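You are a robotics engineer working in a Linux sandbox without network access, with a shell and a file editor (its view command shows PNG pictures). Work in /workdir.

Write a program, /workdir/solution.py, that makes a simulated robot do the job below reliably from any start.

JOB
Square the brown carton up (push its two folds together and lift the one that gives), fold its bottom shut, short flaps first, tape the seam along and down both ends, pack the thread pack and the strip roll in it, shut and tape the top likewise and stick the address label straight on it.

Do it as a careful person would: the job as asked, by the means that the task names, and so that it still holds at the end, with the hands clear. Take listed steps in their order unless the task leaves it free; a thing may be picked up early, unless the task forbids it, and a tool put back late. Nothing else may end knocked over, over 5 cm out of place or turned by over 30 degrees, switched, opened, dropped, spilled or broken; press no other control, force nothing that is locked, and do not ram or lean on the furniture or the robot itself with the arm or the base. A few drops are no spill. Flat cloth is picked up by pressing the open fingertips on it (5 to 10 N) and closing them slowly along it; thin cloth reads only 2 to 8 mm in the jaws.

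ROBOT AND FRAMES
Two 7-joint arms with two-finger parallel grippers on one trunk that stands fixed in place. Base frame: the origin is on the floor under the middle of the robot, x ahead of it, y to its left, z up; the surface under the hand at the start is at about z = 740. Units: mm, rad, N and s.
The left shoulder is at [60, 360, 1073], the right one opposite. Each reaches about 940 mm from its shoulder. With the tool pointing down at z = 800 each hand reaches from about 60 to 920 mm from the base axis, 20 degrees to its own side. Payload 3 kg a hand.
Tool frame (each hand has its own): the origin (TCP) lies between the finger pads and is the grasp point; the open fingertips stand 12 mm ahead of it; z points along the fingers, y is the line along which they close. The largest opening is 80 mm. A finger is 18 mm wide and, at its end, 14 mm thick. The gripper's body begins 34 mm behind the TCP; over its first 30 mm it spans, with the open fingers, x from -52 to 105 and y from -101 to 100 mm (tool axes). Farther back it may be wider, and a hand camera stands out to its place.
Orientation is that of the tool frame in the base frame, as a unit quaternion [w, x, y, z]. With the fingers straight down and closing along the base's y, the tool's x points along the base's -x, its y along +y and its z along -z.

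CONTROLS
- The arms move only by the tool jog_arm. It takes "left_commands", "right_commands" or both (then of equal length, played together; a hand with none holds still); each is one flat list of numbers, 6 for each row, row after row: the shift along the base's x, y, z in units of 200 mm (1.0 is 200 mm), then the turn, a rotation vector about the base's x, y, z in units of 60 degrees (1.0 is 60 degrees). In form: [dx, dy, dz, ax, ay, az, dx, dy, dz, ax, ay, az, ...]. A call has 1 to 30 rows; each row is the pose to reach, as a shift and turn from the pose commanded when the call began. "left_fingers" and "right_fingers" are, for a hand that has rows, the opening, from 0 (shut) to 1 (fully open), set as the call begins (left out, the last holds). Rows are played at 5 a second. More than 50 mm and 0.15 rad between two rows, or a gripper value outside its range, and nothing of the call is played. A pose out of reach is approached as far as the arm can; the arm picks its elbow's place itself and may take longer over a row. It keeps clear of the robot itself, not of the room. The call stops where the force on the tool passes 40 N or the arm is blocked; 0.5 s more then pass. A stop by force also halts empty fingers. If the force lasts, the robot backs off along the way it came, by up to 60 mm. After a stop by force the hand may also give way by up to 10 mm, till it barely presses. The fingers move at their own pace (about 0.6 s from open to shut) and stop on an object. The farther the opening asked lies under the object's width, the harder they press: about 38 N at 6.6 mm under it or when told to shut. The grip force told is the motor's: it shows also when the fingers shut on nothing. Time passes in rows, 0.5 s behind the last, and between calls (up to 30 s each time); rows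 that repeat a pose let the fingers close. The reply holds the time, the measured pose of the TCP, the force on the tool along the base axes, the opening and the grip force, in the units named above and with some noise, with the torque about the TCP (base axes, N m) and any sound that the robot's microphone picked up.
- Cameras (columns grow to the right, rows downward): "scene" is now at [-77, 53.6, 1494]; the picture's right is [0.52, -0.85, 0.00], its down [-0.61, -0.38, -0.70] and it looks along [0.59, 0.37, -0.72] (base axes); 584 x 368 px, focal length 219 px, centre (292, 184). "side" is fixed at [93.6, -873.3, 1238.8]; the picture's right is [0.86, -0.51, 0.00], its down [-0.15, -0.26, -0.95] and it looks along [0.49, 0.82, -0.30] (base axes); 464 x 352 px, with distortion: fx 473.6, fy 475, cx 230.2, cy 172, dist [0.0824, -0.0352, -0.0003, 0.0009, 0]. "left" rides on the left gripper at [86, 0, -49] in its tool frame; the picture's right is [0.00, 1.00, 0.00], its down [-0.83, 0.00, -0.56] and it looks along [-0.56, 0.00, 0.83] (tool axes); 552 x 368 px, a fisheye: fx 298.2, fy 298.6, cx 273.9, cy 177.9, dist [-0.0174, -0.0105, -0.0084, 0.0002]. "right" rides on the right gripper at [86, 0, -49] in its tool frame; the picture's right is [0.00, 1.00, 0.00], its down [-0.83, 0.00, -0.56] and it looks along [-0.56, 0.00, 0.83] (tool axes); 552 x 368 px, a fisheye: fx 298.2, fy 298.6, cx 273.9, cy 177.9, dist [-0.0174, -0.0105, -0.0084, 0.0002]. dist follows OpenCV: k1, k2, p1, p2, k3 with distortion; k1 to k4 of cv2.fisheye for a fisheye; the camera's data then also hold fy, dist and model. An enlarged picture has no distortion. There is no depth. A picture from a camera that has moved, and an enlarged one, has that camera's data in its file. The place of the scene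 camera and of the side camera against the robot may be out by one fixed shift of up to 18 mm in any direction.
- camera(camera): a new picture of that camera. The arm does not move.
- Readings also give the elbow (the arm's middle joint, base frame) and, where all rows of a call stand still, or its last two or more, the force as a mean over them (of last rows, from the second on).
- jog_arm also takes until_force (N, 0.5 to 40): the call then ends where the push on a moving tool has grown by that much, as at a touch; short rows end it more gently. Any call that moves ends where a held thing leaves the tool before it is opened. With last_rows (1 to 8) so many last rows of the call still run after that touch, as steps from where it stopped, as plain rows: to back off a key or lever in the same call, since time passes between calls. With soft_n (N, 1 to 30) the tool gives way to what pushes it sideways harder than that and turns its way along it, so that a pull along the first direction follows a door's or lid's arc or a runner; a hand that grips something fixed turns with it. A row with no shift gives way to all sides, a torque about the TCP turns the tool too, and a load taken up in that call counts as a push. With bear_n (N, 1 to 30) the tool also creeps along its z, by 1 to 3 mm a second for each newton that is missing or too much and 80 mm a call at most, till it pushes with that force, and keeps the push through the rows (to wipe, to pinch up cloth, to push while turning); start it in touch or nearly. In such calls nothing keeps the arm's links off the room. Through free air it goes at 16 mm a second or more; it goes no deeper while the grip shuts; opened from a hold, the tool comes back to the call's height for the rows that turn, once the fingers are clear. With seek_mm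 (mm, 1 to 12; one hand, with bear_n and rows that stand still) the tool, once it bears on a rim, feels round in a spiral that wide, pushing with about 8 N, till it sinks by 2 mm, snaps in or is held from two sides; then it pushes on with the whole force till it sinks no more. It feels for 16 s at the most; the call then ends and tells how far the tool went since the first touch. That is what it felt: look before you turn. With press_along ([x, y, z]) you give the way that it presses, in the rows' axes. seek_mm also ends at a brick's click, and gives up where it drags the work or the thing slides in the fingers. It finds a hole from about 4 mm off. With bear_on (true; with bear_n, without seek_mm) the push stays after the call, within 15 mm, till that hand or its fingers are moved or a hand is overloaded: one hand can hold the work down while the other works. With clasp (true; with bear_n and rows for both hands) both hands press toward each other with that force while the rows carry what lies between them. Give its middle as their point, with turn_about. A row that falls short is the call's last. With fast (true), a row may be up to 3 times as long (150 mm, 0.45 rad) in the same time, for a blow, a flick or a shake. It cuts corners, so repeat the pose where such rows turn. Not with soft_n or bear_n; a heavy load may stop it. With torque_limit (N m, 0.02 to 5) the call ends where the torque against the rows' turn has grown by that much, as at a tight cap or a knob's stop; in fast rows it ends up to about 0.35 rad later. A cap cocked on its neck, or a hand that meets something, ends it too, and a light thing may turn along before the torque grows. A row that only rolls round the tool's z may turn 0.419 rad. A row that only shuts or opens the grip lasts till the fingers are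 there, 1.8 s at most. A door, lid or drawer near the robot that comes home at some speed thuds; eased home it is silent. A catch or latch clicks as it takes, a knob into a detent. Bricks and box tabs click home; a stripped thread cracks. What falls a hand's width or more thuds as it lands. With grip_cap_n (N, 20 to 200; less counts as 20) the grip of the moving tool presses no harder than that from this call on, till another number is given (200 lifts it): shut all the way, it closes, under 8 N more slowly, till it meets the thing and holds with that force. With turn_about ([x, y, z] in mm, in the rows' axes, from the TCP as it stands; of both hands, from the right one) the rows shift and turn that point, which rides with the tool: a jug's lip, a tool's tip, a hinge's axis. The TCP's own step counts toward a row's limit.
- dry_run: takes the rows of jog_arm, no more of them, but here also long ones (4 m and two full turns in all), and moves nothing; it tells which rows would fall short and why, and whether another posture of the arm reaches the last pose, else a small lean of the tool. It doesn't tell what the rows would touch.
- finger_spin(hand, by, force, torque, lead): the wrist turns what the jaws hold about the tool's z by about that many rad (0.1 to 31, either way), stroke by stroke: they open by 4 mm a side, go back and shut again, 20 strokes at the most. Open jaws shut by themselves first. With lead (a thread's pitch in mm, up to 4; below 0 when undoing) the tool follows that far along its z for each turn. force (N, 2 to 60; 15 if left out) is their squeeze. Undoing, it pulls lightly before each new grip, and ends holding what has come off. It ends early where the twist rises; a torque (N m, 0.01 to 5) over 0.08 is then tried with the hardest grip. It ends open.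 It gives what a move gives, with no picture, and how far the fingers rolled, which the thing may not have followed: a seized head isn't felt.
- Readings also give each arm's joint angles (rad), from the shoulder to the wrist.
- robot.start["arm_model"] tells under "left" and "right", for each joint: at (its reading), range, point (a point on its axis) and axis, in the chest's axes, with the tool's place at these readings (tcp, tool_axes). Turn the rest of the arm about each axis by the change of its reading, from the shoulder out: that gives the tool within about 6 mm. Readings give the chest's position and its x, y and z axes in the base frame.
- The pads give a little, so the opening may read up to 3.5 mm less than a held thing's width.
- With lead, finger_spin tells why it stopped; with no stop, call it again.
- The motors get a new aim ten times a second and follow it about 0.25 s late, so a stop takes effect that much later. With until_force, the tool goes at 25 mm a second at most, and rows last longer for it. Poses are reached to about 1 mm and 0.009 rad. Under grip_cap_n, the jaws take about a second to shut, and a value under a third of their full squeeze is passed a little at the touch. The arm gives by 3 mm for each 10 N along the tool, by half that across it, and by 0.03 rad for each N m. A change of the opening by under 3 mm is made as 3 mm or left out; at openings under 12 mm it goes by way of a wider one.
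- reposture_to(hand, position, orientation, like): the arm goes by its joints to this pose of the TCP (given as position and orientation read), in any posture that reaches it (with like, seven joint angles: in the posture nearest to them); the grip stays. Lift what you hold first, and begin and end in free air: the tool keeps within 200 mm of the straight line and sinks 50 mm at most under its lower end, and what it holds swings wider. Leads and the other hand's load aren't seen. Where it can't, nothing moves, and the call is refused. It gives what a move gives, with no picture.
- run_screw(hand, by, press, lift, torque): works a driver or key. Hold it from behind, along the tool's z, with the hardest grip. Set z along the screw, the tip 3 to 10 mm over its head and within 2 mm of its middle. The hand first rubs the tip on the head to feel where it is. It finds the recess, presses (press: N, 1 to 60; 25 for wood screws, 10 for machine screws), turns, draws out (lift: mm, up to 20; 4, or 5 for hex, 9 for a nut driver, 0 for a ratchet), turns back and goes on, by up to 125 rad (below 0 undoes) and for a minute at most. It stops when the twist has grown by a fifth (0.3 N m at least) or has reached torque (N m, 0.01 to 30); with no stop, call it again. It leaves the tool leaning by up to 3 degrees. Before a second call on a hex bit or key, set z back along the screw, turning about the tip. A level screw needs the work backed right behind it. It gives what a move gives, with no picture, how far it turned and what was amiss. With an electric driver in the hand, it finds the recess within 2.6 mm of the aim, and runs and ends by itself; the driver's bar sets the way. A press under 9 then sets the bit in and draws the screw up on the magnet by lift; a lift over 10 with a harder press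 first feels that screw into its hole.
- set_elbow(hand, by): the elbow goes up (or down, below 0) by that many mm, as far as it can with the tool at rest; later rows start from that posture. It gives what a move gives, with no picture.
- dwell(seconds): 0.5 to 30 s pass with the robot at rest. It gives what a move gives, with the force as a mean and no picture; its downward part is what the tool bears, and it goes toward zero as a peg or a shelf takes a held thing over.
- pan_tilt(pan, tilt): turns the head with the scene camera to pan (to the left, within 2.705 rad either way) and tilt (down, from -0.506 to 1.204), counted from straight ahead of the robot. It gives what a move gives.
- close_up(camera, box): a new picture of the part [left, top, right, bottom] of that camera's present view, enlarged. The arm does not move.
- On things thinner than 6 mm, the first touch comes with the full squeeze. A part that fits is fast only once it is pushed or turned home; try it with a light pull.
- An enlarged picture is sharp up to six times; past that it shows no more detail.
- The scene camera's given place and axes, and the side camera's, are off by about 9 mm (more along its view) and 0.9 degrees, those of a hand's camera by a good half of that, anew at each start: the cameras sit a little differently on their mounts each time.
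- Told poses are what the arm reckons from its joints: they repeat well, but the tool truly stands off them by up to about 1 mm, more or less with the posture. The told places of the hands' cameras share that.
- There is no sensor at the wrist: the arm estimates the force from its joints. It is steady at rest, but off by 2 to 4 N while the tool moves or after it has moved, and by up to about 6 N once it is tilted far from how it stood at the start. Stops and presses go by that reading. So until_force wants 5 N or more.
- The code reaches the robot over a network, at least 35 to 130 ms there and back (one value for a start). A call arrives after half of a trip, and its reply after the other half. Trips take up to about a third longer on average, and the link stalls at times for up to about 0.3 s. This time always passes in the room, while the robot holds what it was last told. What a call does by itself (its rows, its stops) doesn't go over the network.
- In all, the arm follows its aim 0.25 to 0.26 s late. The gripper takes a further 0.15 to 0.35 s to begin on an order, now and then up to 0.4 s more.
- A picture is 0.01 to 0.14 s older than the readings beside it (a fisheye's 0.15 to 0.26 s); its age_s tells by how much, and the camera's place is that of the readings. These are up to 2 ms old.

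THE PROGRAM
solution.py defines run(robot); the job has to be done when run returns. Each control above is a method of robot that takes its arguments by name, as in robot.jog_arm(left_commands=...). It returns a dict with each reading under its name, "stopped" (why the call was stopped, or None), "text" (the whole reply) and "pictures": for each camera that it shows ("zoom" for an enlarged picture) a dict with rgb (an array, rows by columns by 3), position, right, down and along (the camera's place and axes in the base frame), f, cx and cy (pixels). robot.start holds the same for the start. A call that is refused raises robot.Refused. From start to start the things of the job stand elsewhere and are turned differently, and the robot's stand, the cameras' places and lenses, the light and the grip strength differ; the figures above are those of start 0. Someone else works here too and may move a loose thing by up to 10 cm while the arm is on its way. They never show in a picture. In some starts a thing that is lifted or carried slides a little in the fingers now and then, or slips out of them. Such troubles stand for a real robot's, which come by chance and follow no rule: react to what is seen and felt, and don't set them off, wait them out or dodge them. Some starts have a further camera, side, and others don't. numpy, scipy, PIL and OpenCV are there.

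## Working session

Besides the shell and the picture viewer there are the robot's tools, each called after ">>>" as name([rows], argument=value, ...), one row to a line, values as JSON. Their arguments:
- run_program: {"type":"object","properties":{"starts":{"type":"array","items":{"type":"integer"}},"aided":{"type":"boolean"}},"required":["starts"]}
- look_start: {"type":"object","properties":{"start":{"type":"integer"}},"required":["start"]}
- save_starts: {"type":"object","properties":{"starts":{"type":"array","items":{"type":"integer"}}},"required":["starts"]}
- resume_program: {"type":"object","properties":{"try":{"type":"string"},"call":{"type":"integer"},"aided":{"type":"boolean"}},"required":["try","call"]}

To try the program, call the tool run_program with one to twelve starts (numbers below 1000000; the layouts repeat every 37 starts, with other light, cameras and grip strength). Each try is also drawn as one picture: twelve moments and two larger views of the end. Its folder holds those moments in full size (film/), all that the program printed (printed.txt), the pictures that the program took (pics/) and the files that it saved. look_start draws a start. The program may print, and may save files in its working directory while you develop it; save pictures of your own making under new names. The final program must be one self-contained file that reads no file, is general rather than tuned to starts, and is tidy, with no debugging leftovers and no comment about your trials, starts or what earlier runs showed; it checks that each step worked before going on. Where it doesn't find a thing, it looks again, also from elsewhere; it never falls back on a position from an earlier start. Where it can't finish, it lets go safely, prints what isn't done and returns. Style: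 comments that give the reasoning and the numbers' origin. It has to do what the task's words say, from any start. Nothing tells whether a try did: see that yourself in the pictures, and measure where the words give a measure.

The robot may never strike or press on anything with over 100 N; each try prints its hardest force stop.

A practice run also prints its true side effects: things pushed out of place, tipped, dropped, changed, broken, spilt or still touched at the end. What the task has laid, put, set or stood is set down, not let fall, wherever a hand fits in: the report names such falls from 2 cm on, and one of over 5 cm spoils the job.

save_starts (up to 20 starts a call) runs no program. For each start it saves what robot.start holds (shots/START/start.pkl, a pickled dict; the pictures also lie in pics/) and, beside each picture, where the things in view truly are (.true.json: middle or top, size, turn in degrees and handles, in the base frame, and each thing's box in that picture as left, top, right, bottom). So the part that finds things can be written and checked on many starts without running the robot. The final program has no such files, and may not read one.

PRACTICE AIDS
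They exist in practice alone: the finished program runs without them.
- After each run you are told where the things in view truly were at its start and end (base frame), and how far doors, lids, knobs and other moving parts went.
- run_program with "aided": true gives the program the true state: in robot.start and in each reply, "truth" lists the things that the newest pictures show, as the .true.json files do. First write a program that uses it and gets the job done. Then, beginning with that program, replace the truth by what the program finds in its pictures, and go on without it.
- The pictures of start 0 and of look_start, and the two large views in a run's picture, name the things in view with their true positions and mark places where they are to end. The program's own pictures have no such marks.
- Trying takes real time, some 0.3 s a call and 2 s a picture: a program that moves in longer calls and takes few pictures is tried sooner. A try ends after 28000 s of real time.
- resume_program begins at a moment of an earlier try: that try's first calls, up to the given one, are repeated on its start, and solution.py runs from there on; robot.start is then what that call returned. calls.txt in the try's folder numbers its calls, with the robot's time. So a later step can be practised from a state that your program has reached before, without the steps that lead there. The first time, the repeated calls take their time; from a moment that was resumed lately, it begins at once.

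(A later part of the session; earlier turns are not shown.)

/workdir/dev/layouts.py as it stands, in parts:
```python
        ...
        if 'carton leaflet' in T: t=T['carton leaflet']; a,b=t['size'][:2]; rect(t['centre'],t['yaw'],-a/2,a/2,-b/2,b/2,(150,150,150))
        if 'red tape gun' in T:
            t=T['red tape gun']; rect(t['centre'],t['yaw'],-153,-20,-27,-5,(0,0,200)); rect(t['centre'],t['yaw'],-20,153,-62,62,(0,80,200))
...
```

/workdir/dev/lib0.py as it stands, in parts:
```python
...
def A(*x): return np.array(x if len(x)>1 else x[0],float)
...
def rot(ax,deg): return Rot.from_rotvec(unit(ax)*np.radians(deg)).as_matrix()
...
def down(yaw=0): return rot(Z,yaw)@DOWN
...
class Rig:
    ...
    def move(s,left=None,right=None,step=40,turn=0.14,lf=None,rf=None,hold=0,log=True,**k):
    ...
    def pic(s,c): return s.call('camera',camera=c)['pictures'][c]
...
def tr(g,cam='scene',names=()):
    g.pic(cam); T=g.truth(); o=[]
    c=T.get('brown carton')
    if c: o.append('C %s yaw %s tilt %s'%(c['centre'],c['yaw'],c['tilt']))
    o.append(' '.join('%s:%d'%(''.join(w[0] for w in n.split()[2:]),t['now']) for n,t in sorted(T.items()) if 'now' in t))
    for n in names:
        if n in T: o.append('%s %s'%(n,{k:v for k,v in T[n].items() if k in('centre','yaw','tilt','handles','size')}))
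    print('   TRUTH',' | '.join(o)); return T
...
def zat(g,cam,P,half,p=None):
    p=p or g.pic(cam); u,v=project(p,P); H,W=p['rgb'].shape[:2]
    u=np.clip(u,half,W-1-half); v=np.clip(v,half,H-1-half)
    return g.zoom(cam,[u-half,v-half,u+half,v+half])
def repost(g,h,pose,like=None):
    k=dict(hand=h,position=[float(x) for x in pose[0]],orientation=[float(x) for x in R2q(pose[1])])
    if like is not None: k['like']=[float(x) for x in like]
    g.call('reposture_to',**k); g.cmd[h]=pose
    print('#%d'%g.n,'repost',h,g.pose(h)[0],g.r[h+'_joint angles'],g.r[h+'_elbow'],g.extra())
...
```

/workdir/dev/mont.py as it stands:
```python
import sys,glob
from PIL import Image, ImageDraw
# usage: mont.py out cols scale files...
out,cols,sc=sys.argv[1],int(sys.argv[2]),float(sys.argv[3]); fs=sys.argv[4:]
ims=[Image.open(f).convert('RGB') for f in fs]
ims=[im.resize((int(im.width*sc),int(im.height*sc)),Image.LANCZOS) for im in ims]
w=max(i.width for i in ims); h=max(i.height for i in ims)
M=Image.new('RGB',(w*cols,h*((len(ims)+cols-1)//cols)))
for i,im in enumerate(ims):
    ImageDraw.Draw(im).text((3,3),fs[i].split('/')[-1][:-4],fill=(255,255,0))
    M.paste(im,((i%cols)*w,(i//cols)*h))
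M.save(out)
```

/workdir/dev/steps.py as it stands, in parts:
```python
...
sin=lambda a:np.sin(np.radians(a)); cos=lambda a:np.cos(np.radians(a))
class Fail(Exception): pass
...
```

View /workdir/dev/m.png

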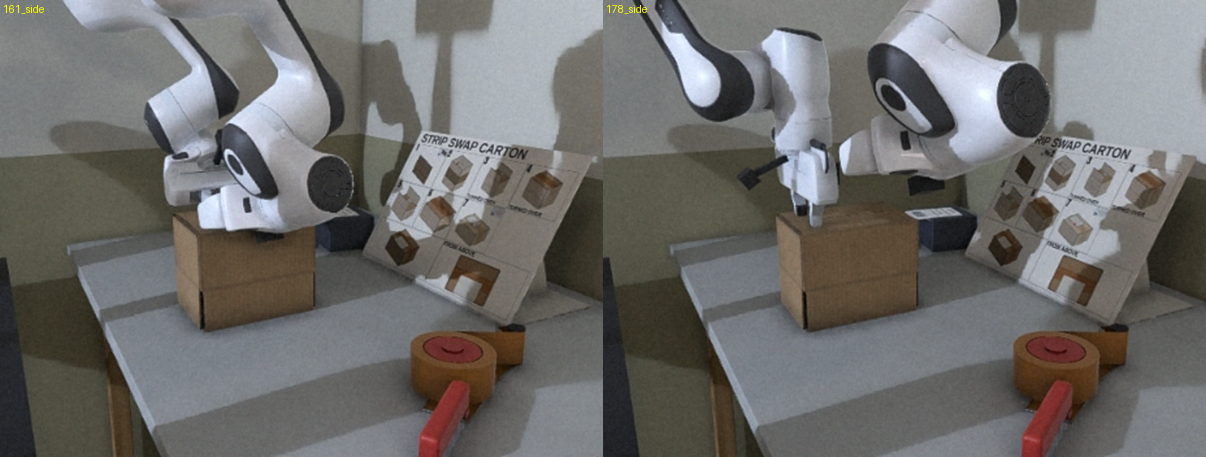

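```bash
cd /workdir; tail -1 runs/036_start5/calls.txt; cat >> dev/steps.py <<'E'
def gp(roller,psi,T=-X):
    a=-Z*cos(psi)-T*sin(psi); c=np.cross(Z,T); b=np.cross(c,a)
    return A(roller)-178*a+37.5*b, np.column_stack([-a,b,-c])
E
cat > solution.py <<'E'
import sys,time; sys.path.insert(0,'/workdir/dev')
from steps import *
def run(robot):
    g=Rig(robot)
    try:
        g.cmd['left']=(A(455,-1,909),down(0)); g.move(left=(None,None),hold=1)
        T=tr(g,names=['red tape gun']); t=T['red tape gun']; yaw=t['yaw']; a=rot(Z,yaw)@X
        G=A(*t['handles'][0][:2],770)+56*a
        g.move(right=(A(520,-330,1000),None),log=False)
        repost(g,'right',(G+Z*150,down(yaw)),[0,0,0,2.3,0,1,0.6])
        g.move(right=(G+Z*50,down(yaw)),rf=50,log=False)
        g.move(right=(G,down(yaw)),step=12)
        g.move(right=(None,None),rf=0,hold=4)
        g.move(right=[(G+Z*20,None),(G+A(0,0,300),None)],step=25); g.pic('right')
        repost(g,'right',gp((670,-200,960),-25),[0.45,1.0,-0.4,1.3,2,1.57,1.4])
        g.move(right=gp((670,-2,940),-25))
        g.move(right=gp((660,-2,850),-25),step=20); tr(g,names=['red tape gun']); g.pic('side'); g.pic('right')
        print('RESUME',g.n)
    except Fail as e: print('FAIL',e)
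E
```

```text
146 220.0 s camera
```

>>> resume_program(try="036_start5", call=146, aided=true)

```text
start 5: the program crashed; ended at 221 s after 2 calls; force stops 0; side effects: swap carton back bottom is still touched; swap carton front bottom is still touched; picture: runs/037_start5/film.png
truly, at the start (base frame, mm): brown carton middle [635.0, 34.0, 742.0], turned -87.0 degrees; thread pack middle [660.0, 242.0, 765.0], turned -135.0 degrees; brown carton inside top [595.0, 32.0, 813.0], turned -87.0 degrees; strip roll middle [649.0, 352.0, 765.0], turned -31.0 degrees; address label middle [835.0, 250.0, 815.0], turned -98.0 degrees; brown carton back wall middle [643.0, -106.0, 751.0], turned to 178.0 degrees (shut 90.0, open 0.0); brown carton right wall middle [644.0, -136.0, 744.0], turned to 2.0 degrees (shut 90.0, open 0.0); brown carton back bottom flap middle [562.0, -111.0, 751.0], turned to 0.0 degrees (shut 90.0, open 0.0); brown carton back top flap middle [724.0, -101.0, 751.0], turned to 0.0 degrees (shut 90.0, open 0.0); brown carton right bottom flap middle [567.0, -140.0, 744.0], turned to -0.0 degrees (shut 90.0, open 0.0); brown carton right top flap middle [722.0, -132.0, 744.0], turned to -0.0 degrees (shut 90.0, open 0.0); brown carton front bottom flap middle [554.0, 29.0, 742.0], turned to 0.0 degrees (shut 90.0, open 0.0); brown carton front top flap middle [716.0, 38.0, 742.0], turned to 0.0 degrees (shut 90.0, open 0.0); brown carton left wall middle [633.0, 64.0, 748.0], turned to 2.0 degrees (shut 90.0, open 0.0); brown carton left bottom flap middle [556.0, 59.0, 748.0], turned to 0.0 degrees (shut 90.0, open 0.0); brown carton left top flap middle [710.0, 68.0, 748.0], turned to 0.0 degrees (shut 90.0, open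 0.0)
truly, at the end (base frame, mm): brown carton middle [523.0, 70.0, 856.0], turned -180.0 degrees; thread pack middle [660.0, 242.0, 765.0], turned -135.0 degrees; brown carton inside top [523.0, -2.0, 896.0], turned -180.0 degrees; strip roll middle [649.0, 352.0, 765.0], turned -31.0 degrees; address label middle [835.0, 250.0, 815.0], turned -98.0 degrees; brown carton right bottom flap middle [456.0, -2.0, 895.0], turned to 94.6 degrees (shut 90.0, open 0.0); brown carton right wall middle [420.0, -2.0, 856.0], turned to 88.9 degrees (shut 90.0, open 0.0); brown carton back bottom flap middle [521.0, -38.0, 902.0], turned to 90.0 degrees (shut 90.0, open 0.0); brown carton front bottom flap middle [523.0, 34.0, 902.0], turned to 89.9 degrees (shut 90.0, open 0.0); brown carton back wall middle [521.0, -74.0, 856.0], turned to 91.1 degrees (shut 90.0, open 0.0); brown carton left bottom flap middle [589.0, -1.0, 894.0], turned to 97.6 degrees (shut 90.0, open 0.0); brown carton right top flap middle [420.0, -2.0, 779.0], turned to -0.0 degrees (shut 90.0, open 0.0); brown carton back top flap middle [521.0, -73.0, 775.0], turned to 0.4 degrees (shut 90.0, open 0.0); brown carton front top flap middle [523.0, 70.0, 775.0], turned to 0.7 degrees (shut 90.0, open 0.0); brown carton left wall middle [624.0, -2.0, 856.0], turned to 88.9 degrees (shut 90.0, open 0.0); brown carton left top flap middle [624.0, -2.0, 779.0], turned to 0.1 degrees (shut 90.0, open 0.0)
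truly, parts that move: brown carton back wall turns from 90 (shut) to 0 (open) degrees: 178 at the start, 90.6 to 178 on the way, 91.1 at the end; brown carton right wall turns from 90 (shut) to 0 (open) degrees: 2 at the start, 2 to 89.4 on the way, 88.9 at the end; brown carton back bottom flap turns from 90 (shut) to 0 (open) degrees: 0 at the start, -0.3 to 90 on the way, 90 at the end; brown carton back top flap turns from 90 (shut) to 0 (open) degrees: 0 at the start, 0 to 0.5 on the way, 0.4 at the end; brown carton right bottom flap turns from 90 (shut) to 0 (open) degrees: -0 at the start, -0 to 94.7 on the way, 94.6 at the end; brown carton right top flap turns from 90 (shut) to 0 (open) degrees: -0 at the start, -0 to -0 on the way, -0 at the end; brown carton front bottom flap turns from 90 (shut) to 0 (open) degrees: 0 at the start, 0 to 89.9 on the way, 89.9 at the end; brown carton front top flap turns from 90 (shut) to 0 (open) degrees: 0 at the start, 0 to 1 on the way, 0.7 at the end
#1 221.0 l [455.4  -1.4 916.5] err [ 0.4 -0.4  7.5] F [-0.1  1.6 11.6] op 58.8 ey 275.9 
   TRUTH C [523.0, 70.0, 856.0] yaw -180.0 tilt 90 | bbf:90 btf:0 bw:91 fbf:89 ftf:0 lbf:97 ltf:0 lw:88 rbf:94 rtf:0 rw:88
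Traceback (most recent call last):
  File "solution.py", line 7, in run
    T=tr(g,names=['red tape gun']); t=T['red tape gun']; yaw=t['yaw']; a=rot(Z,yaw)@X
                                      ~^^^^^^^^^^^^^^^^
KeyError: 'red tape gun'
```

```bash
cd /workdir; python3 dev/mont.py dev/m.png 2 1.4 $(ls runs/037_start5/pics/*.png | tail -4)
```

```text
(no output)
```

View /workdir/dev/m.png

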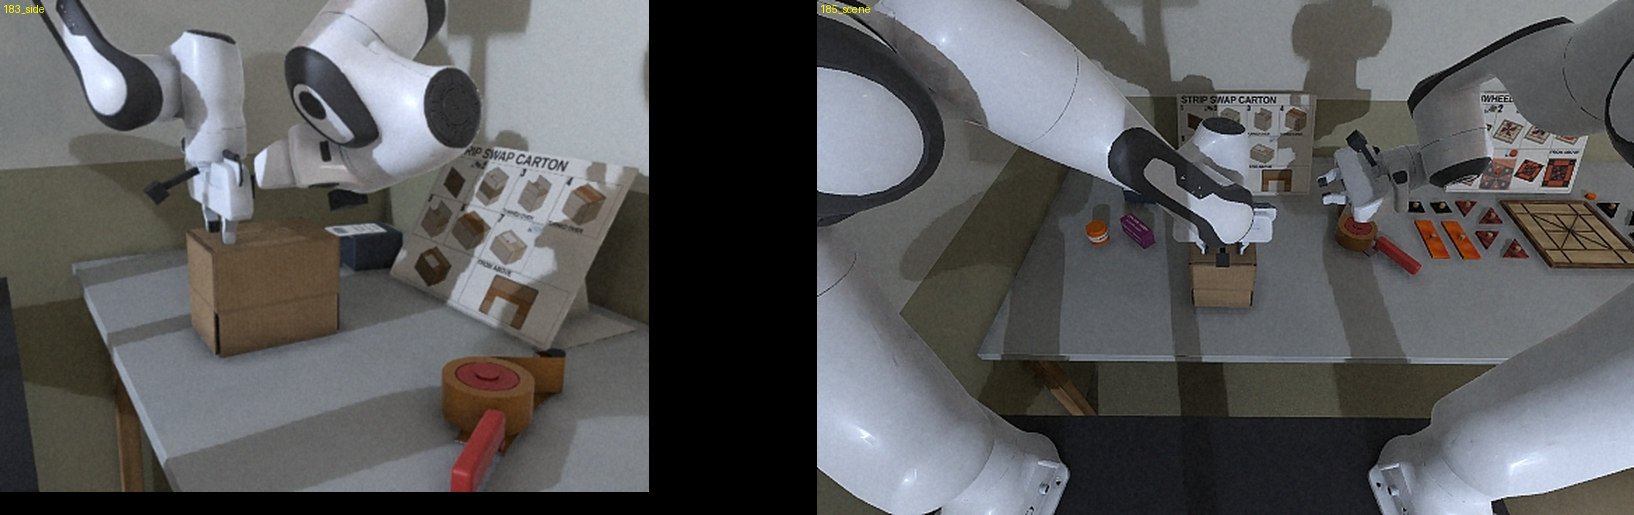

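```bash
cd /workdir; sed -i "s/g.cmd\['left'\]=(A(455,-1,909),down(0)); g.move(left=(None,None),hold=1)/g.cmd['left']=(A(455,-1,911),down(0)); g.move(left=((455,-1,909),None),hold=1)/; s/T=tr(g,names=\['red tape gun'\]); t=/T=tr(g,'side',names=['red tape gun']); t=/" solution.py
```

```text
(no output)
```

>>> resume_program(try="036_start5", call=146, aided=true)

```text
start 5: the program ran to its end; ended at 243 s after 15 calls; force stops 0; side effects: swap carton back bottom is still touched; swap carton front bottom is still touched; swap gun is still touched; picture: runs/038_start5/film.png
truly, at the start (base frame, mm): brown carton middle [635.0, 34.0, 742.0], turned -87.0 degrees; thread pack middle [660.0, 242.0, 765.0], turned -135.0 degrees; brown carton inside top [595.0, 32.0, 813.0], turned -87.0 degrees; strip roll middle [649.0, 352.0, 765.0], turned -31.0 degrees; address label middle [835.0, 250.0, 815.0], turned -98.0 degrees; brown carton back wall middle [643.0, -106.0, 751.0], turned to 178.0 degrees (shut 90.0, open 0.0); brown carton right wall middle [644.0, -136.0, 744.0], turned to 2.0 degrees (shut 90.0, open 0.0); brown carton back bottom flap middle [562.0, -111.0, 751.0], turned to 0.0 degrees (shut 90.0, open 0.0); brown carton back top flap middle [724.0, -101.0, 751.0], turned to 0.0 degrees (shut 90.0, open 0.0); brown carton right bottom flap middle [567.0, -140.0, 744.0], turned to -0.0 degrees (shut 90.0, open 0.0); brown carton right top flap middle [722.0, -132.0, 744.0], turned to -0.0 degrees (shut 90.0, open 0.0); brown carton front bottom flap middle [554.0, 29.0, 742.0], turned to 0.0 degrees (shut 90.0, open 0.0); brown carton front top flap middle [716.0, 38.0, 742.0], turned to 0.0 degrees (shut 90.0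, open 0.0); brown carton left wall middle [633.0, 64.0, 748.0], turned to 2.0 degrees (shut 90.0, open 0.0); brown carton left bottom flap middle [556.0, 59.0, 748.0], turned to 0.0 degrees (shut 90.0, open 0.0); brown carton left top flap middle [710.0, 68.0, 748.0], turned to 0.0 degrees (shut 90.0, open 0.0)
truly, at the end (base frame, mm): brown carton middle [523.0, 69.0, 856.0], turned -180.0 degrees; thread pack middle [660.0, 242.0, 765.0], turned -135.0 degrees; brown carton inside top [523.0, -3.0, 896.0], turned -180.0 degrees; strip roll middle [649.0, 352.0, 765.0], turned -31.0 degrees; address label middle [835.0, 250.0, 815.0], turned -98.0 degrees; brown carton right bottom flap middle [456.0, -3.0, 895.0], turned to 94.6 degrees (shut 90.0, open 0.0); red tape gun middle [769.0, -1.0, 955.0], turned -180.0 degrees; brown carton right wall middle [420.0, -3.0, 856.0], turned to 88.9 degrees (shut 90.0, open 0.0); brown carton back bottom flap middle [521.0, -39.0, 902.0], turned to 90.6 degrees (shut 90.0, open 0.0); brown carton front bottom flap middle [523.0, 34.0, 902.0], turned to 90.7 degrees (shut 90.0, open 0.0); brown carton back wall middle [521.0, -74.0, 856.0], turned to 91.1 degrees (shut 90.0, open 0.0); brown carton left bottom flap middle [589.0, -2.0, 894.0], turned to 97.5 degrees (shut 90.0, open 0.0); brown carton right top flap middle [420.0, -3.0, 779.0], turned to -0.0 degrees (shut 90.0, open 0.0); brown carton back top flap middle [521.0, -74.0, 775.0], turned to 1.1 degrees (shut 90.0, open 0.0); brown carton left wall middle [624.0, -3.0, 856.0], turned to 88.9 degrees (shut 90.0, open 0.0); brown carton left top flap middle [624.0, -3.0, 779.0], turned to 0.1 degrees (shut 90.0, open 0.0)
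truly, parts that move: brown carton back wall turns from 90 (shut) to 0 (open) degrees: 178 at the start, 91.1 to 178 on the way, 91.1 at the end; brown carton right wall turns from 90 (shut) to 0 (open) degrees: 2 at the start, 2 to 88.9 on the way, 88.9 at the end; brown carton back bottom flap turns from 90 (shut) to 0 (open) degrees: 0 at the start, 0 to 90.6 on the way, 90.6 at the end; brown carton back top flap turns from 90 (shut) to 0 (open) degrees: 0 at the start, 0 to 1.1 on the way, 1.1 at the end; brown carton right bottom flap turns from 90 (shut) to 0 (open) degrees: -0 at the start, -0 to 94.6 on the way, 94.6 at the end; brown carton right top flap turns from 90 (shut) to 0 (open) degrees: -0 at the start, -0 to -0 on the way, -0 at the end; brown carton front bottom flap turns from 90 (shut) to 0 (open) degrees: 0 at the start, 0 to 90.7 on the way, 90.7 at the end; brown carton front top flap turns from 90 (shut) to 0 (open) degrees: 0 at the start, 0 to 0 on the way, 0 at the end
#1 221.0 l [455.5  -1.7 915.8] err [ 0.5 -0.7  6.8] F [-0.4  2.1 15.2] op 58.6 ey 276.0 
   TRUTH C [523.0, 70.0, 856.0] yaw -180.0 tilt 90 | bbf:90 btf:0 bw:91 fbf:90 lbf:97 ltf:0 lw:88 rbf:94 rtf:0 rw:88 | red tape gun {'centre': [636.0, -409.0, 769.0], 'size': [307.0, 125.0, 58.0], 'yaw': 35.0, 'tilt': 0, 'handles': [[569.0, -476.0, 769.0]]}
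#4 repost right [ 614.4 -444.1  920.2] [-1.038, 0.396, 0.911, 2.154, -0.449, 0.791, -0.454] [202.1, -472.0, 1345.0] 
#6 228.4 r [ 614.2 -444.3  770.6] err [-0.7 -0.4  0.6] F [-1.8  0.1  2.1] op 50.2 ey -512.0 
#7 230.5 r [ 614.3 -443.8  770.1] err [-0.6  0.1  0.1] F [-0.5 -1.1  1.9] op 22.1 ey -512.2 
#8 233.7 r [ 614.  -444.2 1070.3] err [-0.9 -0.3  0.3] F [-0.7 -1.  -4. ] op 22.1 ey -397.0 
#10 repost right [ 779.3 -199.7 1105.5] [0.234, 0.754, -0.456, 1.368, 1.789, 1.815, 1.513] [332.1, -333.0, 1251.9] 
#11 240.8 r [ 779.6   -1.9 1085.5] err [0.4 0.1 0. ] F [-0.1 -1.2 -2.7] op 22.1 ey -260.8 
#12 242.4 r [768.8  -2.2 996. ] err [-0.4 -0.2  0.5] F [-0.3 -0.3 -3.5] op 22.1 ey -255.1 
   TRUTH C [523.0, 69.0, 856.0] yaw -180.0 tilt 90 | bbf:90 btf:1 bw:91 fbf:90 lbf:97 ltf:0 lw:88 rbf:94 rtf:0 rw:88 | red tape gun {'centre': [769.0, -1.0, 955.0], 'size': [307.0, 125.0, 58.0], 'yaw': -180.0, 'tilt': 90, 'handles': [[793.0, -1.0, 1047.0]]}
RESUME 15
```

```bash
cd /workdir; python3 dev/mont.py dev/m.png 2 1.4 $(ls runs/038_start5/pics/*.png | tail -4)
```

```text
(no output)
```

View /workdir/dev/m.png

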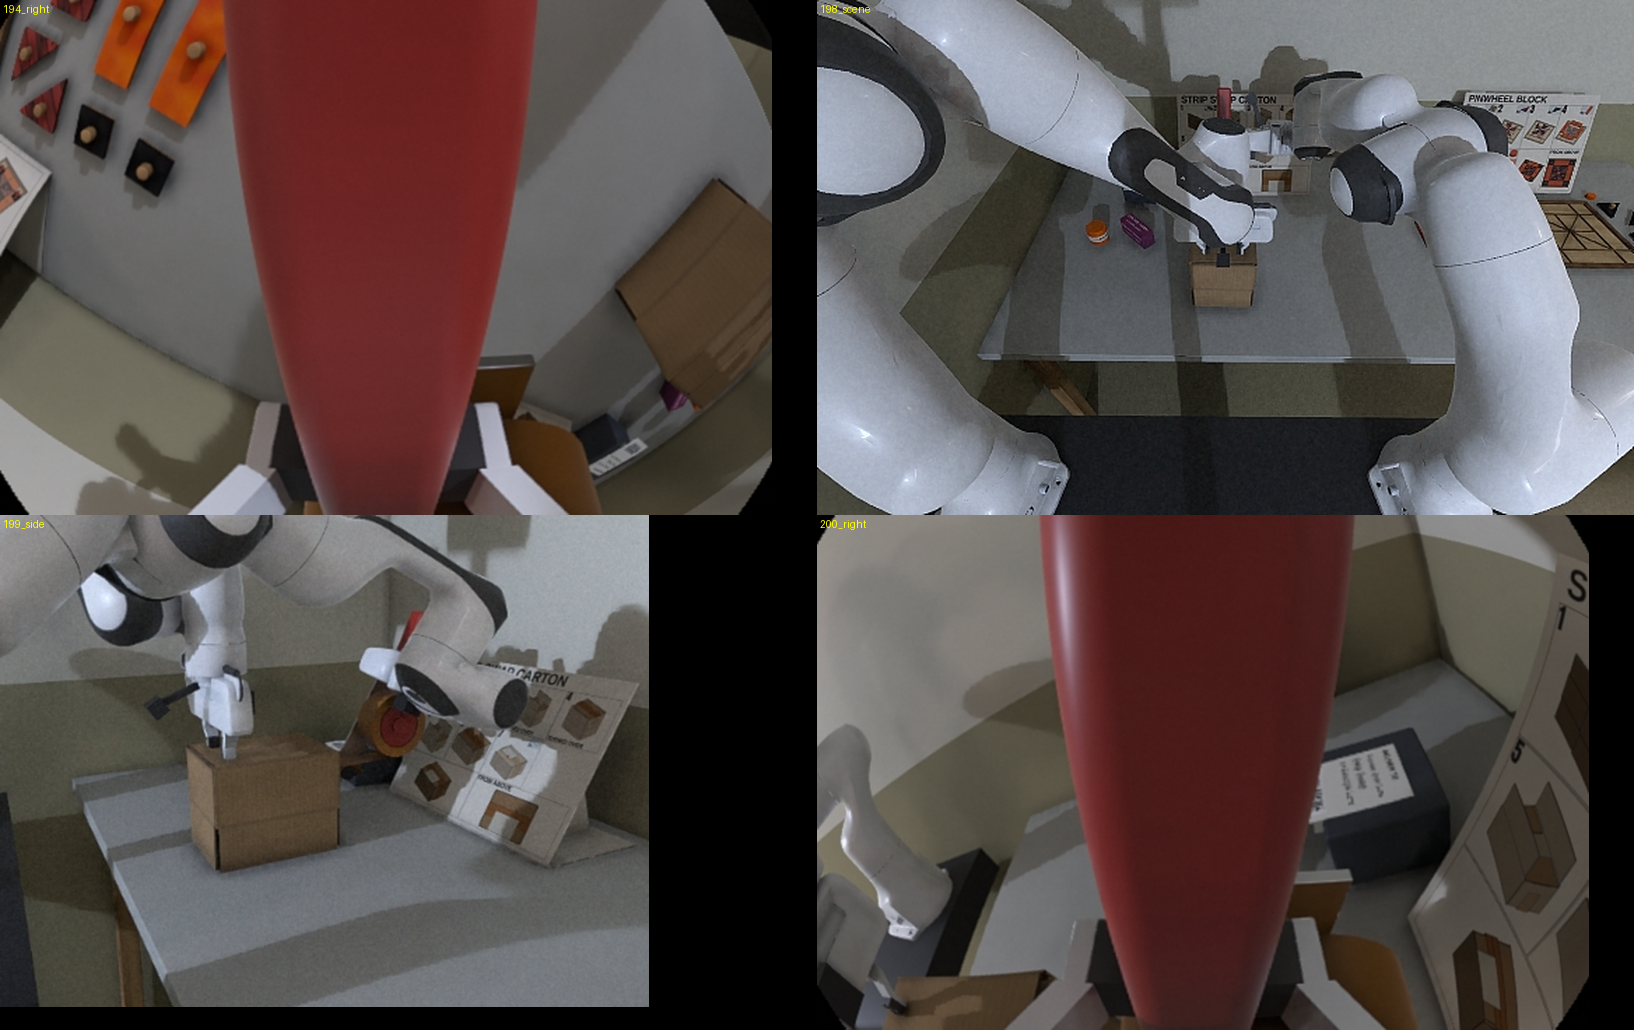

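```bash
cd /workdir; tail -1 runs/038_start5/calls.txt; cat > solution.py <<'E'
import sys,time; sys.path.insert(0,'/workdir/dev')
from steps import *
def run(robot):
    g=Rig(robot)
    try:
        g.cmd['left']=(A(455,-1,909),down(0)); g.cmd['right']=gp((660,-2,850),-25)
        for x in(644,638,632,626,620):
            g.move(right=gp((x,-2,850),-25),step=3,hold=3)
        tr(g,'side',names=['red tape gun']); zat(g,'side',A(640,0,870),45)
        for z in(870,890,900):
            g.move(right=gp((620,-2,z),-25),step=5,hold=2)
        zat(g,'side',A(640,0,870),45)
        for x,z in((622,906),(620,910),(610,910),(595,910),(580,910)):
            g.move(right=gp((x,-2,z),-25),step=4,hold=2)
        tr(g,'side',names=['red tape gun']); zat(g,'side',A(600,0,890),45); g.pic('left'); g.pic('right')
        print('RESUME',g.n); print(g.r['text'])
    except Fail as e: print('FAIL',e)
E
```

```text
161 242.8 s camera
```

>>> resume_program(try="038_start5", call=161, aided=true)

```text
start 5: the program ran to its end; ended at 264 s after 23 calls; force stops 0; side effects: swap carton back bottom is still touched; swap carton front bottom is still touched; picture: runs/039_start5/film.png
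truly, at the start (base frame, mm): brown carton middle [635.0, 34.0, 742.0], turned -87.0 degrees; thread pack middle [660.0, 242.0, 765.0], turned -135.0 degrees; brown carton inside top [595.0, 32.0, 813.0], turned -87.0 degrees; strip roll middle [649.0, 352.0, 765.0], turned -31.0 degrees; address label middle [835.0, 250.0, 815.0], turned -98.0 degrees; brown carton back wall middle [643.0, -106.0, 751.0], turned to 178.0 degrees (shut 90.0, open 0.0); brown carton right wall middle [644.0, -136.0, 744.0], turned to 2.0 degrees (shut 90.0, open 0.0); brown carton back bottom flap middle [562.0, -111.0, 751.0], turned to 0.0 degrees (shut 90.0, open 0.0); brown carton back top flap middle [724.0, -101.0, 751.0], turned to 0.0 degrees (shut 90.0, open 0.0); brown carton right bottom flap middle [567.0, -140.0, 744.0], turned to -0.0 degrees (shut 90.0, open 0.0); brown carton right top flap middle [722.0, -132.0, 744.0], turned to -0.0 degrees (shut 90.0, open 0.0); brown carton front bottom flap middle [554.0, 29.0, 742.0], turned to 0.0 degrees (shut 90.0, open 0.0); brown carton front top flap middle [716.0, 38.0, 742.0], turned to 0.0 degrees (shut 90.0, open 0.0); brown carton left wall middle [633.0, 64.0, 748.0], turned to 2.0 degrees (shut 90.0, open 0.0); brown carton left bottom flap middle [556.0, 59.0, 748.0], turned to 0.0 degrees (shut 90.0, open 0.0); brown carton left top flap middle [710.0, 68.0, 748.0], turned to 0.0 degrees (shut 90.0, open 0.0)
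truly, at the end (base frame, mm): brown carton middle [523.0, 69.0, 856.0], turned -180.0 degrees; thread pack middle [660.0, 242.0, 765.0], turned -135.0 degrees; brown carton inside top [523.0, -3.0, 896.0], turned -180.0 degrees; strip roll middle [649.0, 352.0, 765.0], turned -31.0 degrees; address label middle [835.0, 250.0, 815.0], turned -98.0 degrees; brown carton right bottom flap middle [456.0, -4.0, 895.0], turned to 94.6 degrees (shut 90.0, open 0.0); brown carton right wall middle [420.0, -3.0, 856.0], turned to 88.9 degrees (shut 90.0, open 0.0); brown carton back bottom flap middle [521.0, -39.0, 905.0], turned to 86.1 degrees (shut 90.0, open 0.0); brown carton front bottom flap middle [523.0, 33.0, 904.0], turned to 86.2 degrees (shut 90.0, open 0.0); brown carton back wall middle [521.0, -75.0, 856.0], turned to 91.1 degrees (shut 90.0, open 0.0); brown carton left bottom flap middle [589.0, -2.0, 894.0], turned to 97.5 degrees (shut 90.0, open 0.0); brown carton right top flap middle [420.0, -3.0, 779.0], turned to -0.0 degrees (shut 90.0, open 0.0); brown carton back top flap middle [521.0, -74.0, 775.0], turned to 1.3 degrees (shut 90.0, open 0.0); brown carton left wall middle [624.0, -3.0, 856.0], turned to 88.9 degrees (shut 90.0, open 0.0); brown carton left top flap middle [624.0, -3.0, 779.0], turned to 0.1 degrees (shut 90.0, open 0.0); carton leaflet middle [950.0, -71.0, 873.0], turned -89.0 degrees
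truly, parts that move: brown carton back wall turns from 90 (shut) to 0 (open) degrees: 178 at the start, 91.1 to 178 on the way, 91.1 at the end; brown carton right wall turns from 90 (shut) to 0 (open) degrees: 2 at the start, 2 to 88.9 on the way, 88.9 at the end; brown carton back bottom flap turns from 90 (shut) to 0 (open) degrees: 0 at the start, 0 to 90.6 on the way, 86.1 at the end; brown carton back top flap turns from 90 (shut) to 0 (open) degrees: 0 at the start, 0 to 1.3 on the way, 1.3 at the end; brown carton right bottom flap turns from 90 (shut) to 0 (open) degrees: -0 at the start, -0 to 94.6 on the way, 94.6 at the end; brown carton right top flap turns from 90 (shut) to 0 (open) degrees: -0 at the start, -0 to -0 on the way, -0 at the end; brown carton front bottom flap turns from 90 (shut) to 0 (open) degrees: 0 at the start, 0 to 90.7 on the way, 86.2 at the end; brown carton front top flap turns from 90 (shut) to 0 (open) degrees: 0 at the start, 0 to 0 on the way, 0 at the end
#1 242.8 r [753.3  -1.7 995.2] err [ 0.1  0.3 -0.3] F [-0.4  1.1  2.1] op 0.0 ey -251.9 
#2 244.5 r [747.1  -1.8 995.4] err [-0.1  0.2 -0.1] F [0.5 0.  2.4] op 0.0 ey -252.0 
#3 246.1 r [741.3  -2.4 995.7] err [ 0.1 -0.4  0.2] F [-0.4 -0.3  1.2] op 0.0 ey -252.2 
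#4 247.7 r [734.8  -1.5 995.4] err [-0.4  0.5 -0.1] F [0.4 1.  0.7] op 0.0 ey -252.2 
#5 249.3 r [729.4  -1.8 995.4] err [ 0.2  0.2 -0.1] F [-0.3 -0.9 -1.1] op 0.0 ey -252.1 
   TRUTH C [523.0, 69.0, 856.0] yaw -180.0 tilt 90 | bbf:86 btf:1 bw:91 fbf:86 lbf:97 ltf:0 lw:88 rbf:94 rtf:0 rw:88
#9 251.5 r [ 729.    -1.9 1015.6] err [-0.2  0.1  0.1] F [-0.1  0.9  0.6] op 0.0 ey -254.9 
#10 253.3 r [ 728.7   -2.2 1035.3] err [-0.5 -0.2 -0.2] F [-2.3  0.9 -0.7] op 0.0 ey -256.9 
#11 254.7 r [ 729.    -1.9 1045.4] err [-0.2  0.1 -0.1] F [-0.6 -0.2  0.6] op 0.0 ey -258.9 
#14 256.4 r [ 730.8   -2.1 1051.5] err [-0.4 -0.1  0. ] F [-1.  -0.5  0.2] op 0.0 ey -259.2 
#15 257.8 r [ 728.8   -2.  1055.3] err [-0.4  0.  -0.2] F [-1.2  0.3  0.7] op 0.0 ey -260.0 
#16 259.4 r [ 719.5   -2.1 1056. ] err [ 0.3 -0.1  0.5] F [-1.8 -1.   1. ] op 0.0 ey -257.0 
#17 261.3 r [ 704.3   -2.  1055.4] err [ 0.1  0.  -0.1] F [-0.1  1.6  0.7] op 0.0 ey -259.1 
#18 263.1 r [ 688.9   -2.6 1055.4] err [-0.3 -0.6 -0.1] F [0.4 1.1 1. ] op 0.0 ey -260.8 
   TRUTH C [523.0, 69.0, 856.0] yaw -180.0 tilt 90 | bbf:86 btf:1 bw:91 fbf:86 lbf:97 ltf:0 lw:88 rbf:94 rtf:0 rw:88
RESUME 23
taken
```

```bash
cd /workdir; head -18 runs/039_start5/printed.txt; python3 dev/mont.py dev/m.png 3 1.1 $(ls runs/039_start5/pics/*zoom.png | tail -3) $(ls runs/039_start5/pics/*.png | tail -2)
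```

```text
#1 242.8 r [753.3  -1.7 995.2] err [ 0.1  0.3 -0.3] F [-0.4  1.1  2.1] op 0.0 ey -251.9 
#2 244.5 r [747.1  -1.8 995.4] err [-0.1  0.2 -0.1] F [0.5 0.  2.4] op 0.0 ey -252.0 
#3 246.1 r [741.3  -2.4 995.7] err [ 0.1 -0.4  0.2] F [-0.4 -0.3  1.2] op 0.0 ey -252.2 
#4 247.7 r [734.8  -1.5 995.4] err [-0.4  0.5 -0.1] F [0.4 1.  0.7] op 0.0 ey -252.2 
#5 249.3 r [729.4  -1.8 995.4] err [ 0.2  0.2 -0.1] F [-0.3 -0.9 -1.1] op 0.0 ey -252.1 
   TRUTH C [523.0, 69.0, 856.0] yaw -180.0 tilt 90 | bbf:86 btf:1 bw:91 fbf:86 lbf:97 ltf:0 lw:88 rbf:94 rtf:0 rw:88
#9 251.5 r [ 729.    -1.9 1015.6] err [-0.2  0.1  0.1] F [-0.1  0.9  0.6] op 0.0 ey -254.9 
#10 253.3 r [ 728.7   -2.2 1035.3] err [-0.5 -0.2 -0.2] F [-2.3  0.9 -0.7] op 0.0 ey -256.9 
#11 254.7 r [ 729.    -1.9 1045.4] err [-0.2  0.1 -0.1] F [-0.6 -0.2  0.6] op 0.0 ey -258.9 
#14 256.4 r [ 730.8   -2.1 1051.5] err [-0.4 -0.1  0. ] F [-1.  -0.5  0.2] op 0.0 ey -259.2 
#15 257.8 r [ 728.8   -2.  1055.3] err [-0.4  0.  -0.2] F [-1.2  0.3  0.7] op 0.0 ey -260.0 
#16 259.4 r [ 719.5   -2.1 1056. ] err [ 0.3 -0.1  0.5] F [-1.8 -1.   1. ] op 0.0 ey -257.0 
#17 261.3 r [ 704.3   -2.  1055.4] err [ 0.1  0.  -0.1] F [-0.1  1.6  0.7] op 0.0 ey -259.1 
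#18 263.1 r [ 688.9   -2.6 1055.4] err [-0.3 -0.6 -0.1] F [0.4 1.1 1. ] op 0.0 ey -260.8 
   TRUTH C [523.0, 69.0, 856.0] yaw -180.0 tilt 90 | bbf:86 btf:1 bw:91 fbf:86 lbf:97 ltf:0 lw:88 rbf:94 rtf:0 rw:88
RESUME 23
taken
```

View /workdir/dev/m.png

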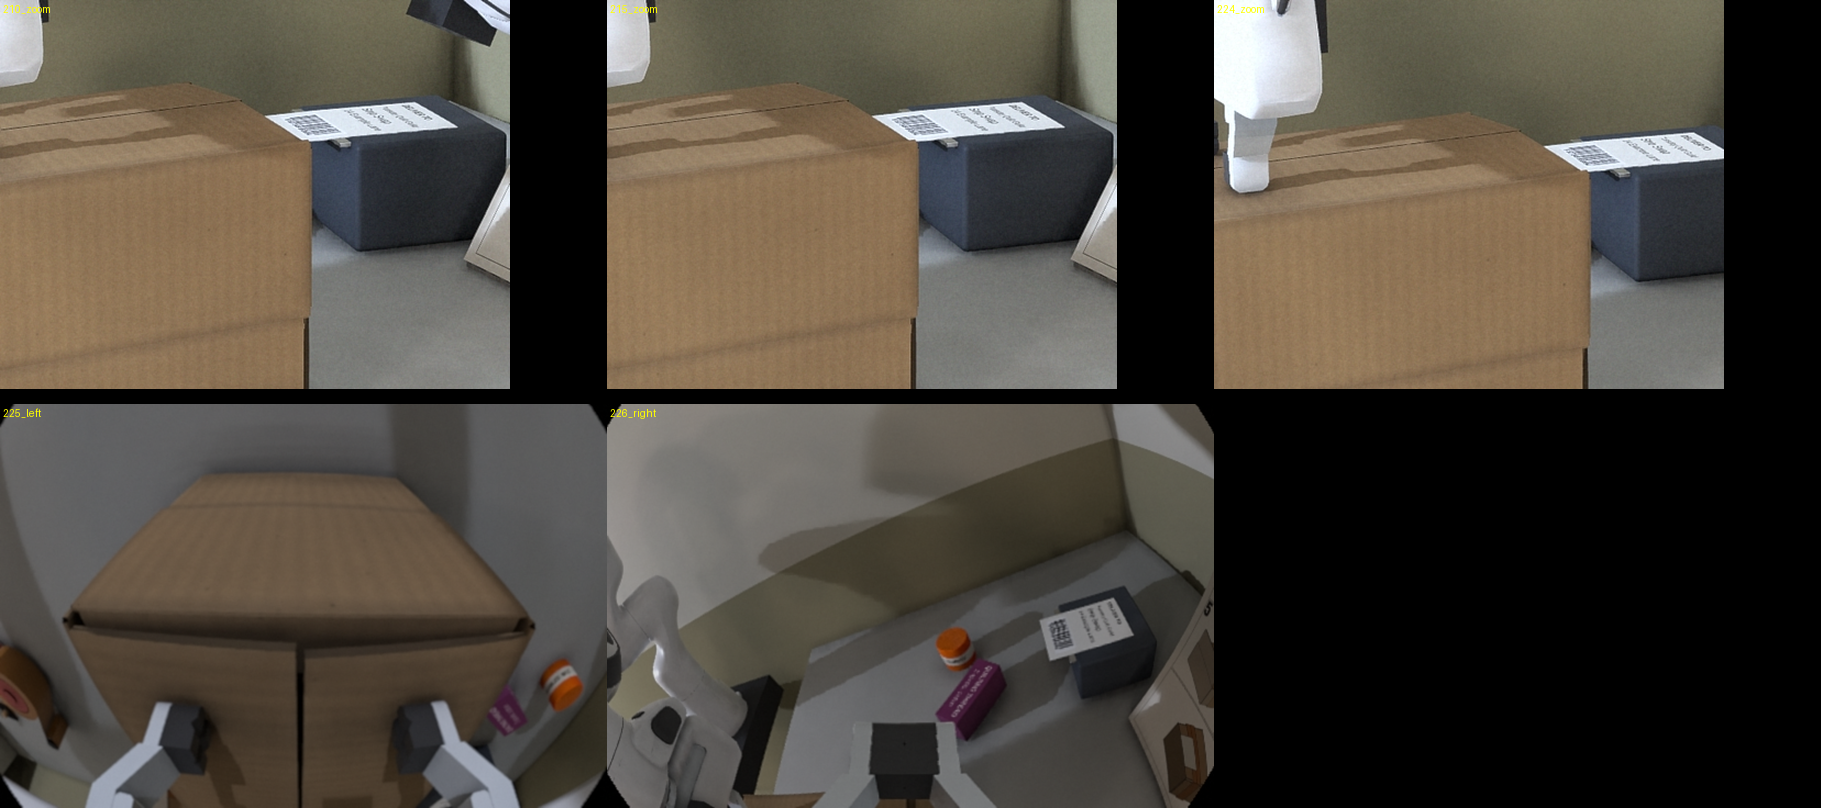

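```bash
cd /workdir; sed -n 140,166p runs/039_start5/calls.txt; echo; sed -n 140,166p runs/038_start5/calls.txt; ls runs/039_start5/pics | tail -30 | grep png; head -c 600 runs/039_start5/log.jsonl
```

```text
140 217.0 s jog_arm
141 217.1 s camera
142 218.4 s jog_arm
143 218.5 s camera
144 219.7 s jog_arm
145 219.8 s camera
146 220.0 s camera
147 221.0 s jog_arm
148 221.1 s camera
149 222.6 s jog_arm
150 225.6 s reposture_to
151 226.8 s jog_arm
152 228.4 s jog_arm
153 230.5 s jog_arm
154 232.7 s jog_arm
155 232.8 s camera
156 236.7 s reposture_to
157 238.4 s jog_arm
158 240.1 s jog_arm
159 240.2 s camera
160 240.3 s camera
161 240.4 s camera
162 242.8 s jog_arm
163 244.5 s jog_arm
164 246.1 s jog_arm
165 247.7 s jog_arm
166 249.3 s jog_arm

140 217.0 s jog_arm
141 217.1 s camera
142 218.4 s jog_arm
143 218.5 s camera
144 219.7 s jog_arm
145 219.8 s camera
146 220.0 s camera
147 221.0 s jog_arm
148 221.1 s camera
149 222.6 s jog_arm
150 225.6 s reposture_to
151 226.8 s jog_arm
152 228.4 s jog_arm
153 230.5 s jog_arm
154 233.7 s jog_arm
155 233.8 s camera
156 239.2 s reposture_to
157 240.8 s jog_arm
158 242.4 s jog_arm
159 242.5 s camera
160 242.6 s camera
161 242.8 s camera
201_right.png
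208_side.png
209_side.png
210_zoom.png
214_side.png
215_zoom.png
222_side.png
223_side.png
224_zoom.png
225_left.png
226_right.png
{"n": 1, "name": "jog_arm", "args": {"right_commands": [-0.013333333333333143, 0.0, 0.0, 0.0, 0.0, 0.0, -0.026666666666666856, 0.0, 0.0, 0.0, 0.0, 0.0, -0.04, 0.0, 0.0, 0.0, 0.0, 0.0, -0.05333333333333314, 0.0, 0.0, 0.0, 0.0, 0.0, -0.06666666666666686, 0.0, 0.0, 0.0, 0.0, 0.0, -0.08, 0.0, 0.0, 0.0, 0.0, 0.0, -0.08, 0.0, 0.0, 0.0, 0.0, 0.0, -0.08, 0.0, 0.0, 0.0, 0.0, 0.0, -0.08, 0.0, 0.0, 0.0, 0.0, 0.0]}, "r": {"stopped": null, "text": "clock: 242.8\nleft_position: [455.5, -2.8, 919.2]\nleft_orientation: [0.003, -0.001, 1.0, -0.002]\nleft_force: [-0.4, 0.8, 7.7]\nleft_mean force: [-0.39, 0.73, 
```

View /workdir/runs/039_start5/film.png

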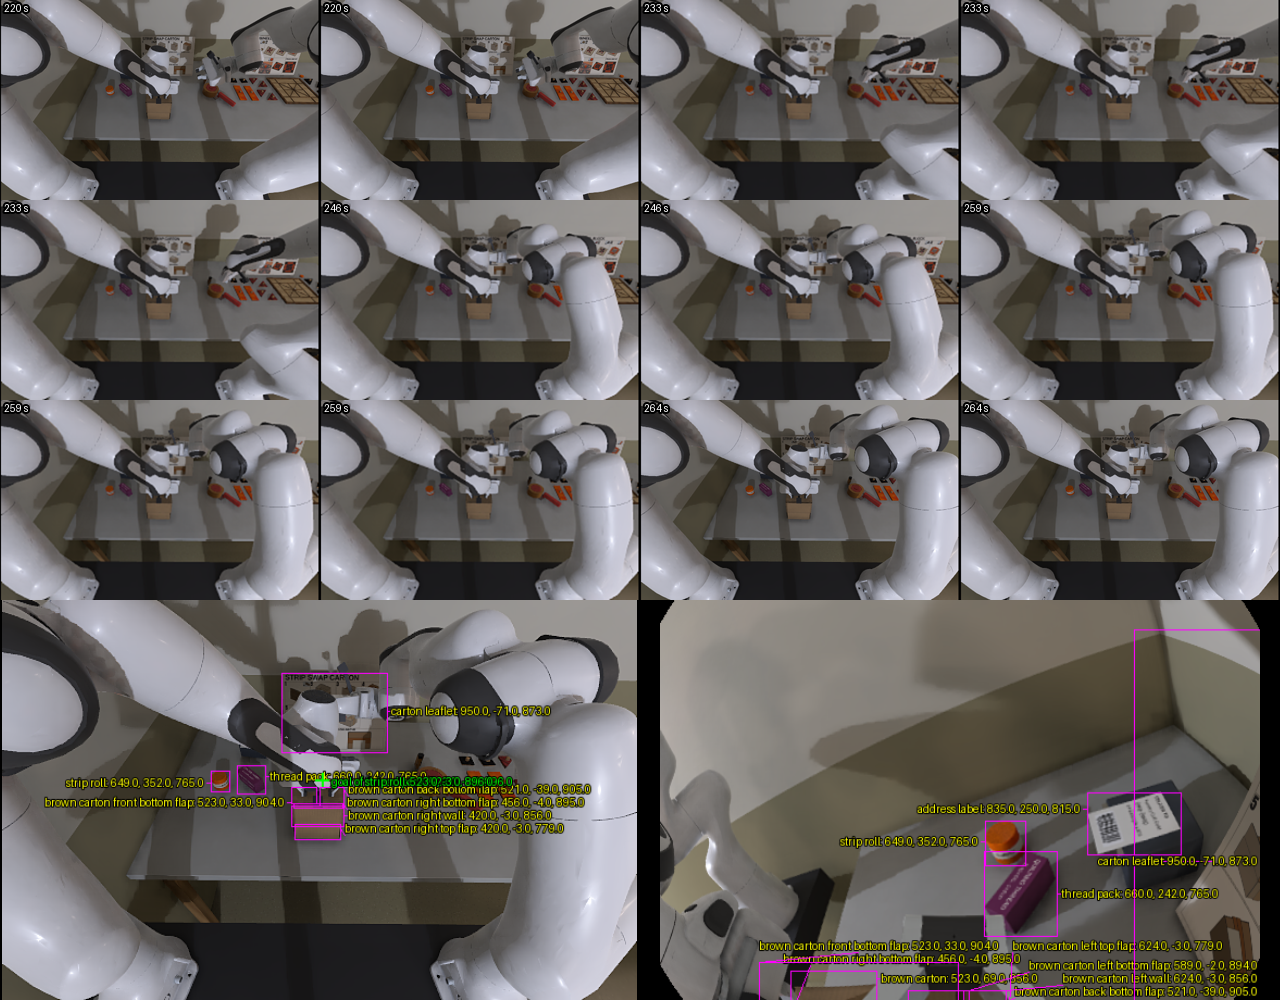

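```bash
cd /workdir; cat >> dev/steps.py <<'E'
def getgun(g):
    for i in range(3):
        T=tr(g,'side',names=['red tape gun']); t=T['red tape gun']; yaw=t['yaw']; a=rot(Z,yaw)@X
        G=A(*t['handles'][0][:2],770)+56*a
        if i==0:
            g.move(right=(A(520,-330,1000),None),log=False)
            repost(g,'right',(G+Z*150,down(yaw)),[0,0,0,2.3,0,1,0.6])
        g.move(right=(G+Z*50,down(yaw)),rf=50,log=False)
        g.move(right=(G,down(yaw)),step=12,log=False)
        g.move(right=(None,None),rf=0,hold=4)
        st=g.move(right=[(G+Z*20,None),(G+A(0,0,300),None)],step=25)
        if not st and g.r['right_opening']>15: return G,yaw
        print(g.r['text'][-600:])
    raise Fail('gun')
E
cat > solution.py <<'E'
import sys,time; sys.path.insert(0,'/workdir/dev')
from steps import *
def run(robot):
    g=Rig(robot)
    try:
        g.cmd['left']=(A(455,-1,911),down(0))
        getgun(g)
        repost(g,'right',gp((670,-200,960),-25),[0.45,1.0,-0.4,1.3,2,1.57,1.4])
        g.move(right=gp((670,-2,940),-25))
        g.move(right=gp((660,-2,850),-25),step=20); g.move(left=((455,-1,909),None),hold=1)
        print('RESUME',g.n)
        for x in(644,638,632,626,620):
            g.move(right=gp((x,-2,850),-25),step=3,hold=3)
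        tr(g,'side',names=['red tape gun']); zat(g,'side',A(640,0,870),45)
        for z in(870,890,900):
            g.move(right=gp((620,-2,z),-25),step=5,hold=2)
        zat(g,'side',A(640,0,870),45)
        for x,z in((622,906),(620,910),(610,910),(595,910),(580,910)):
            g.move(right=gp((x,-2,z),-25),step=4,hold=2)
        tr(g,'side',names=['red tape gun']); zat(g,'side',A(600,0,890),45); g.pic('left'); g.pic('right')
        print('RESUME',g.n)
    except Fail as e: print('FAIL',e)
E
```

```text
(no output)
```

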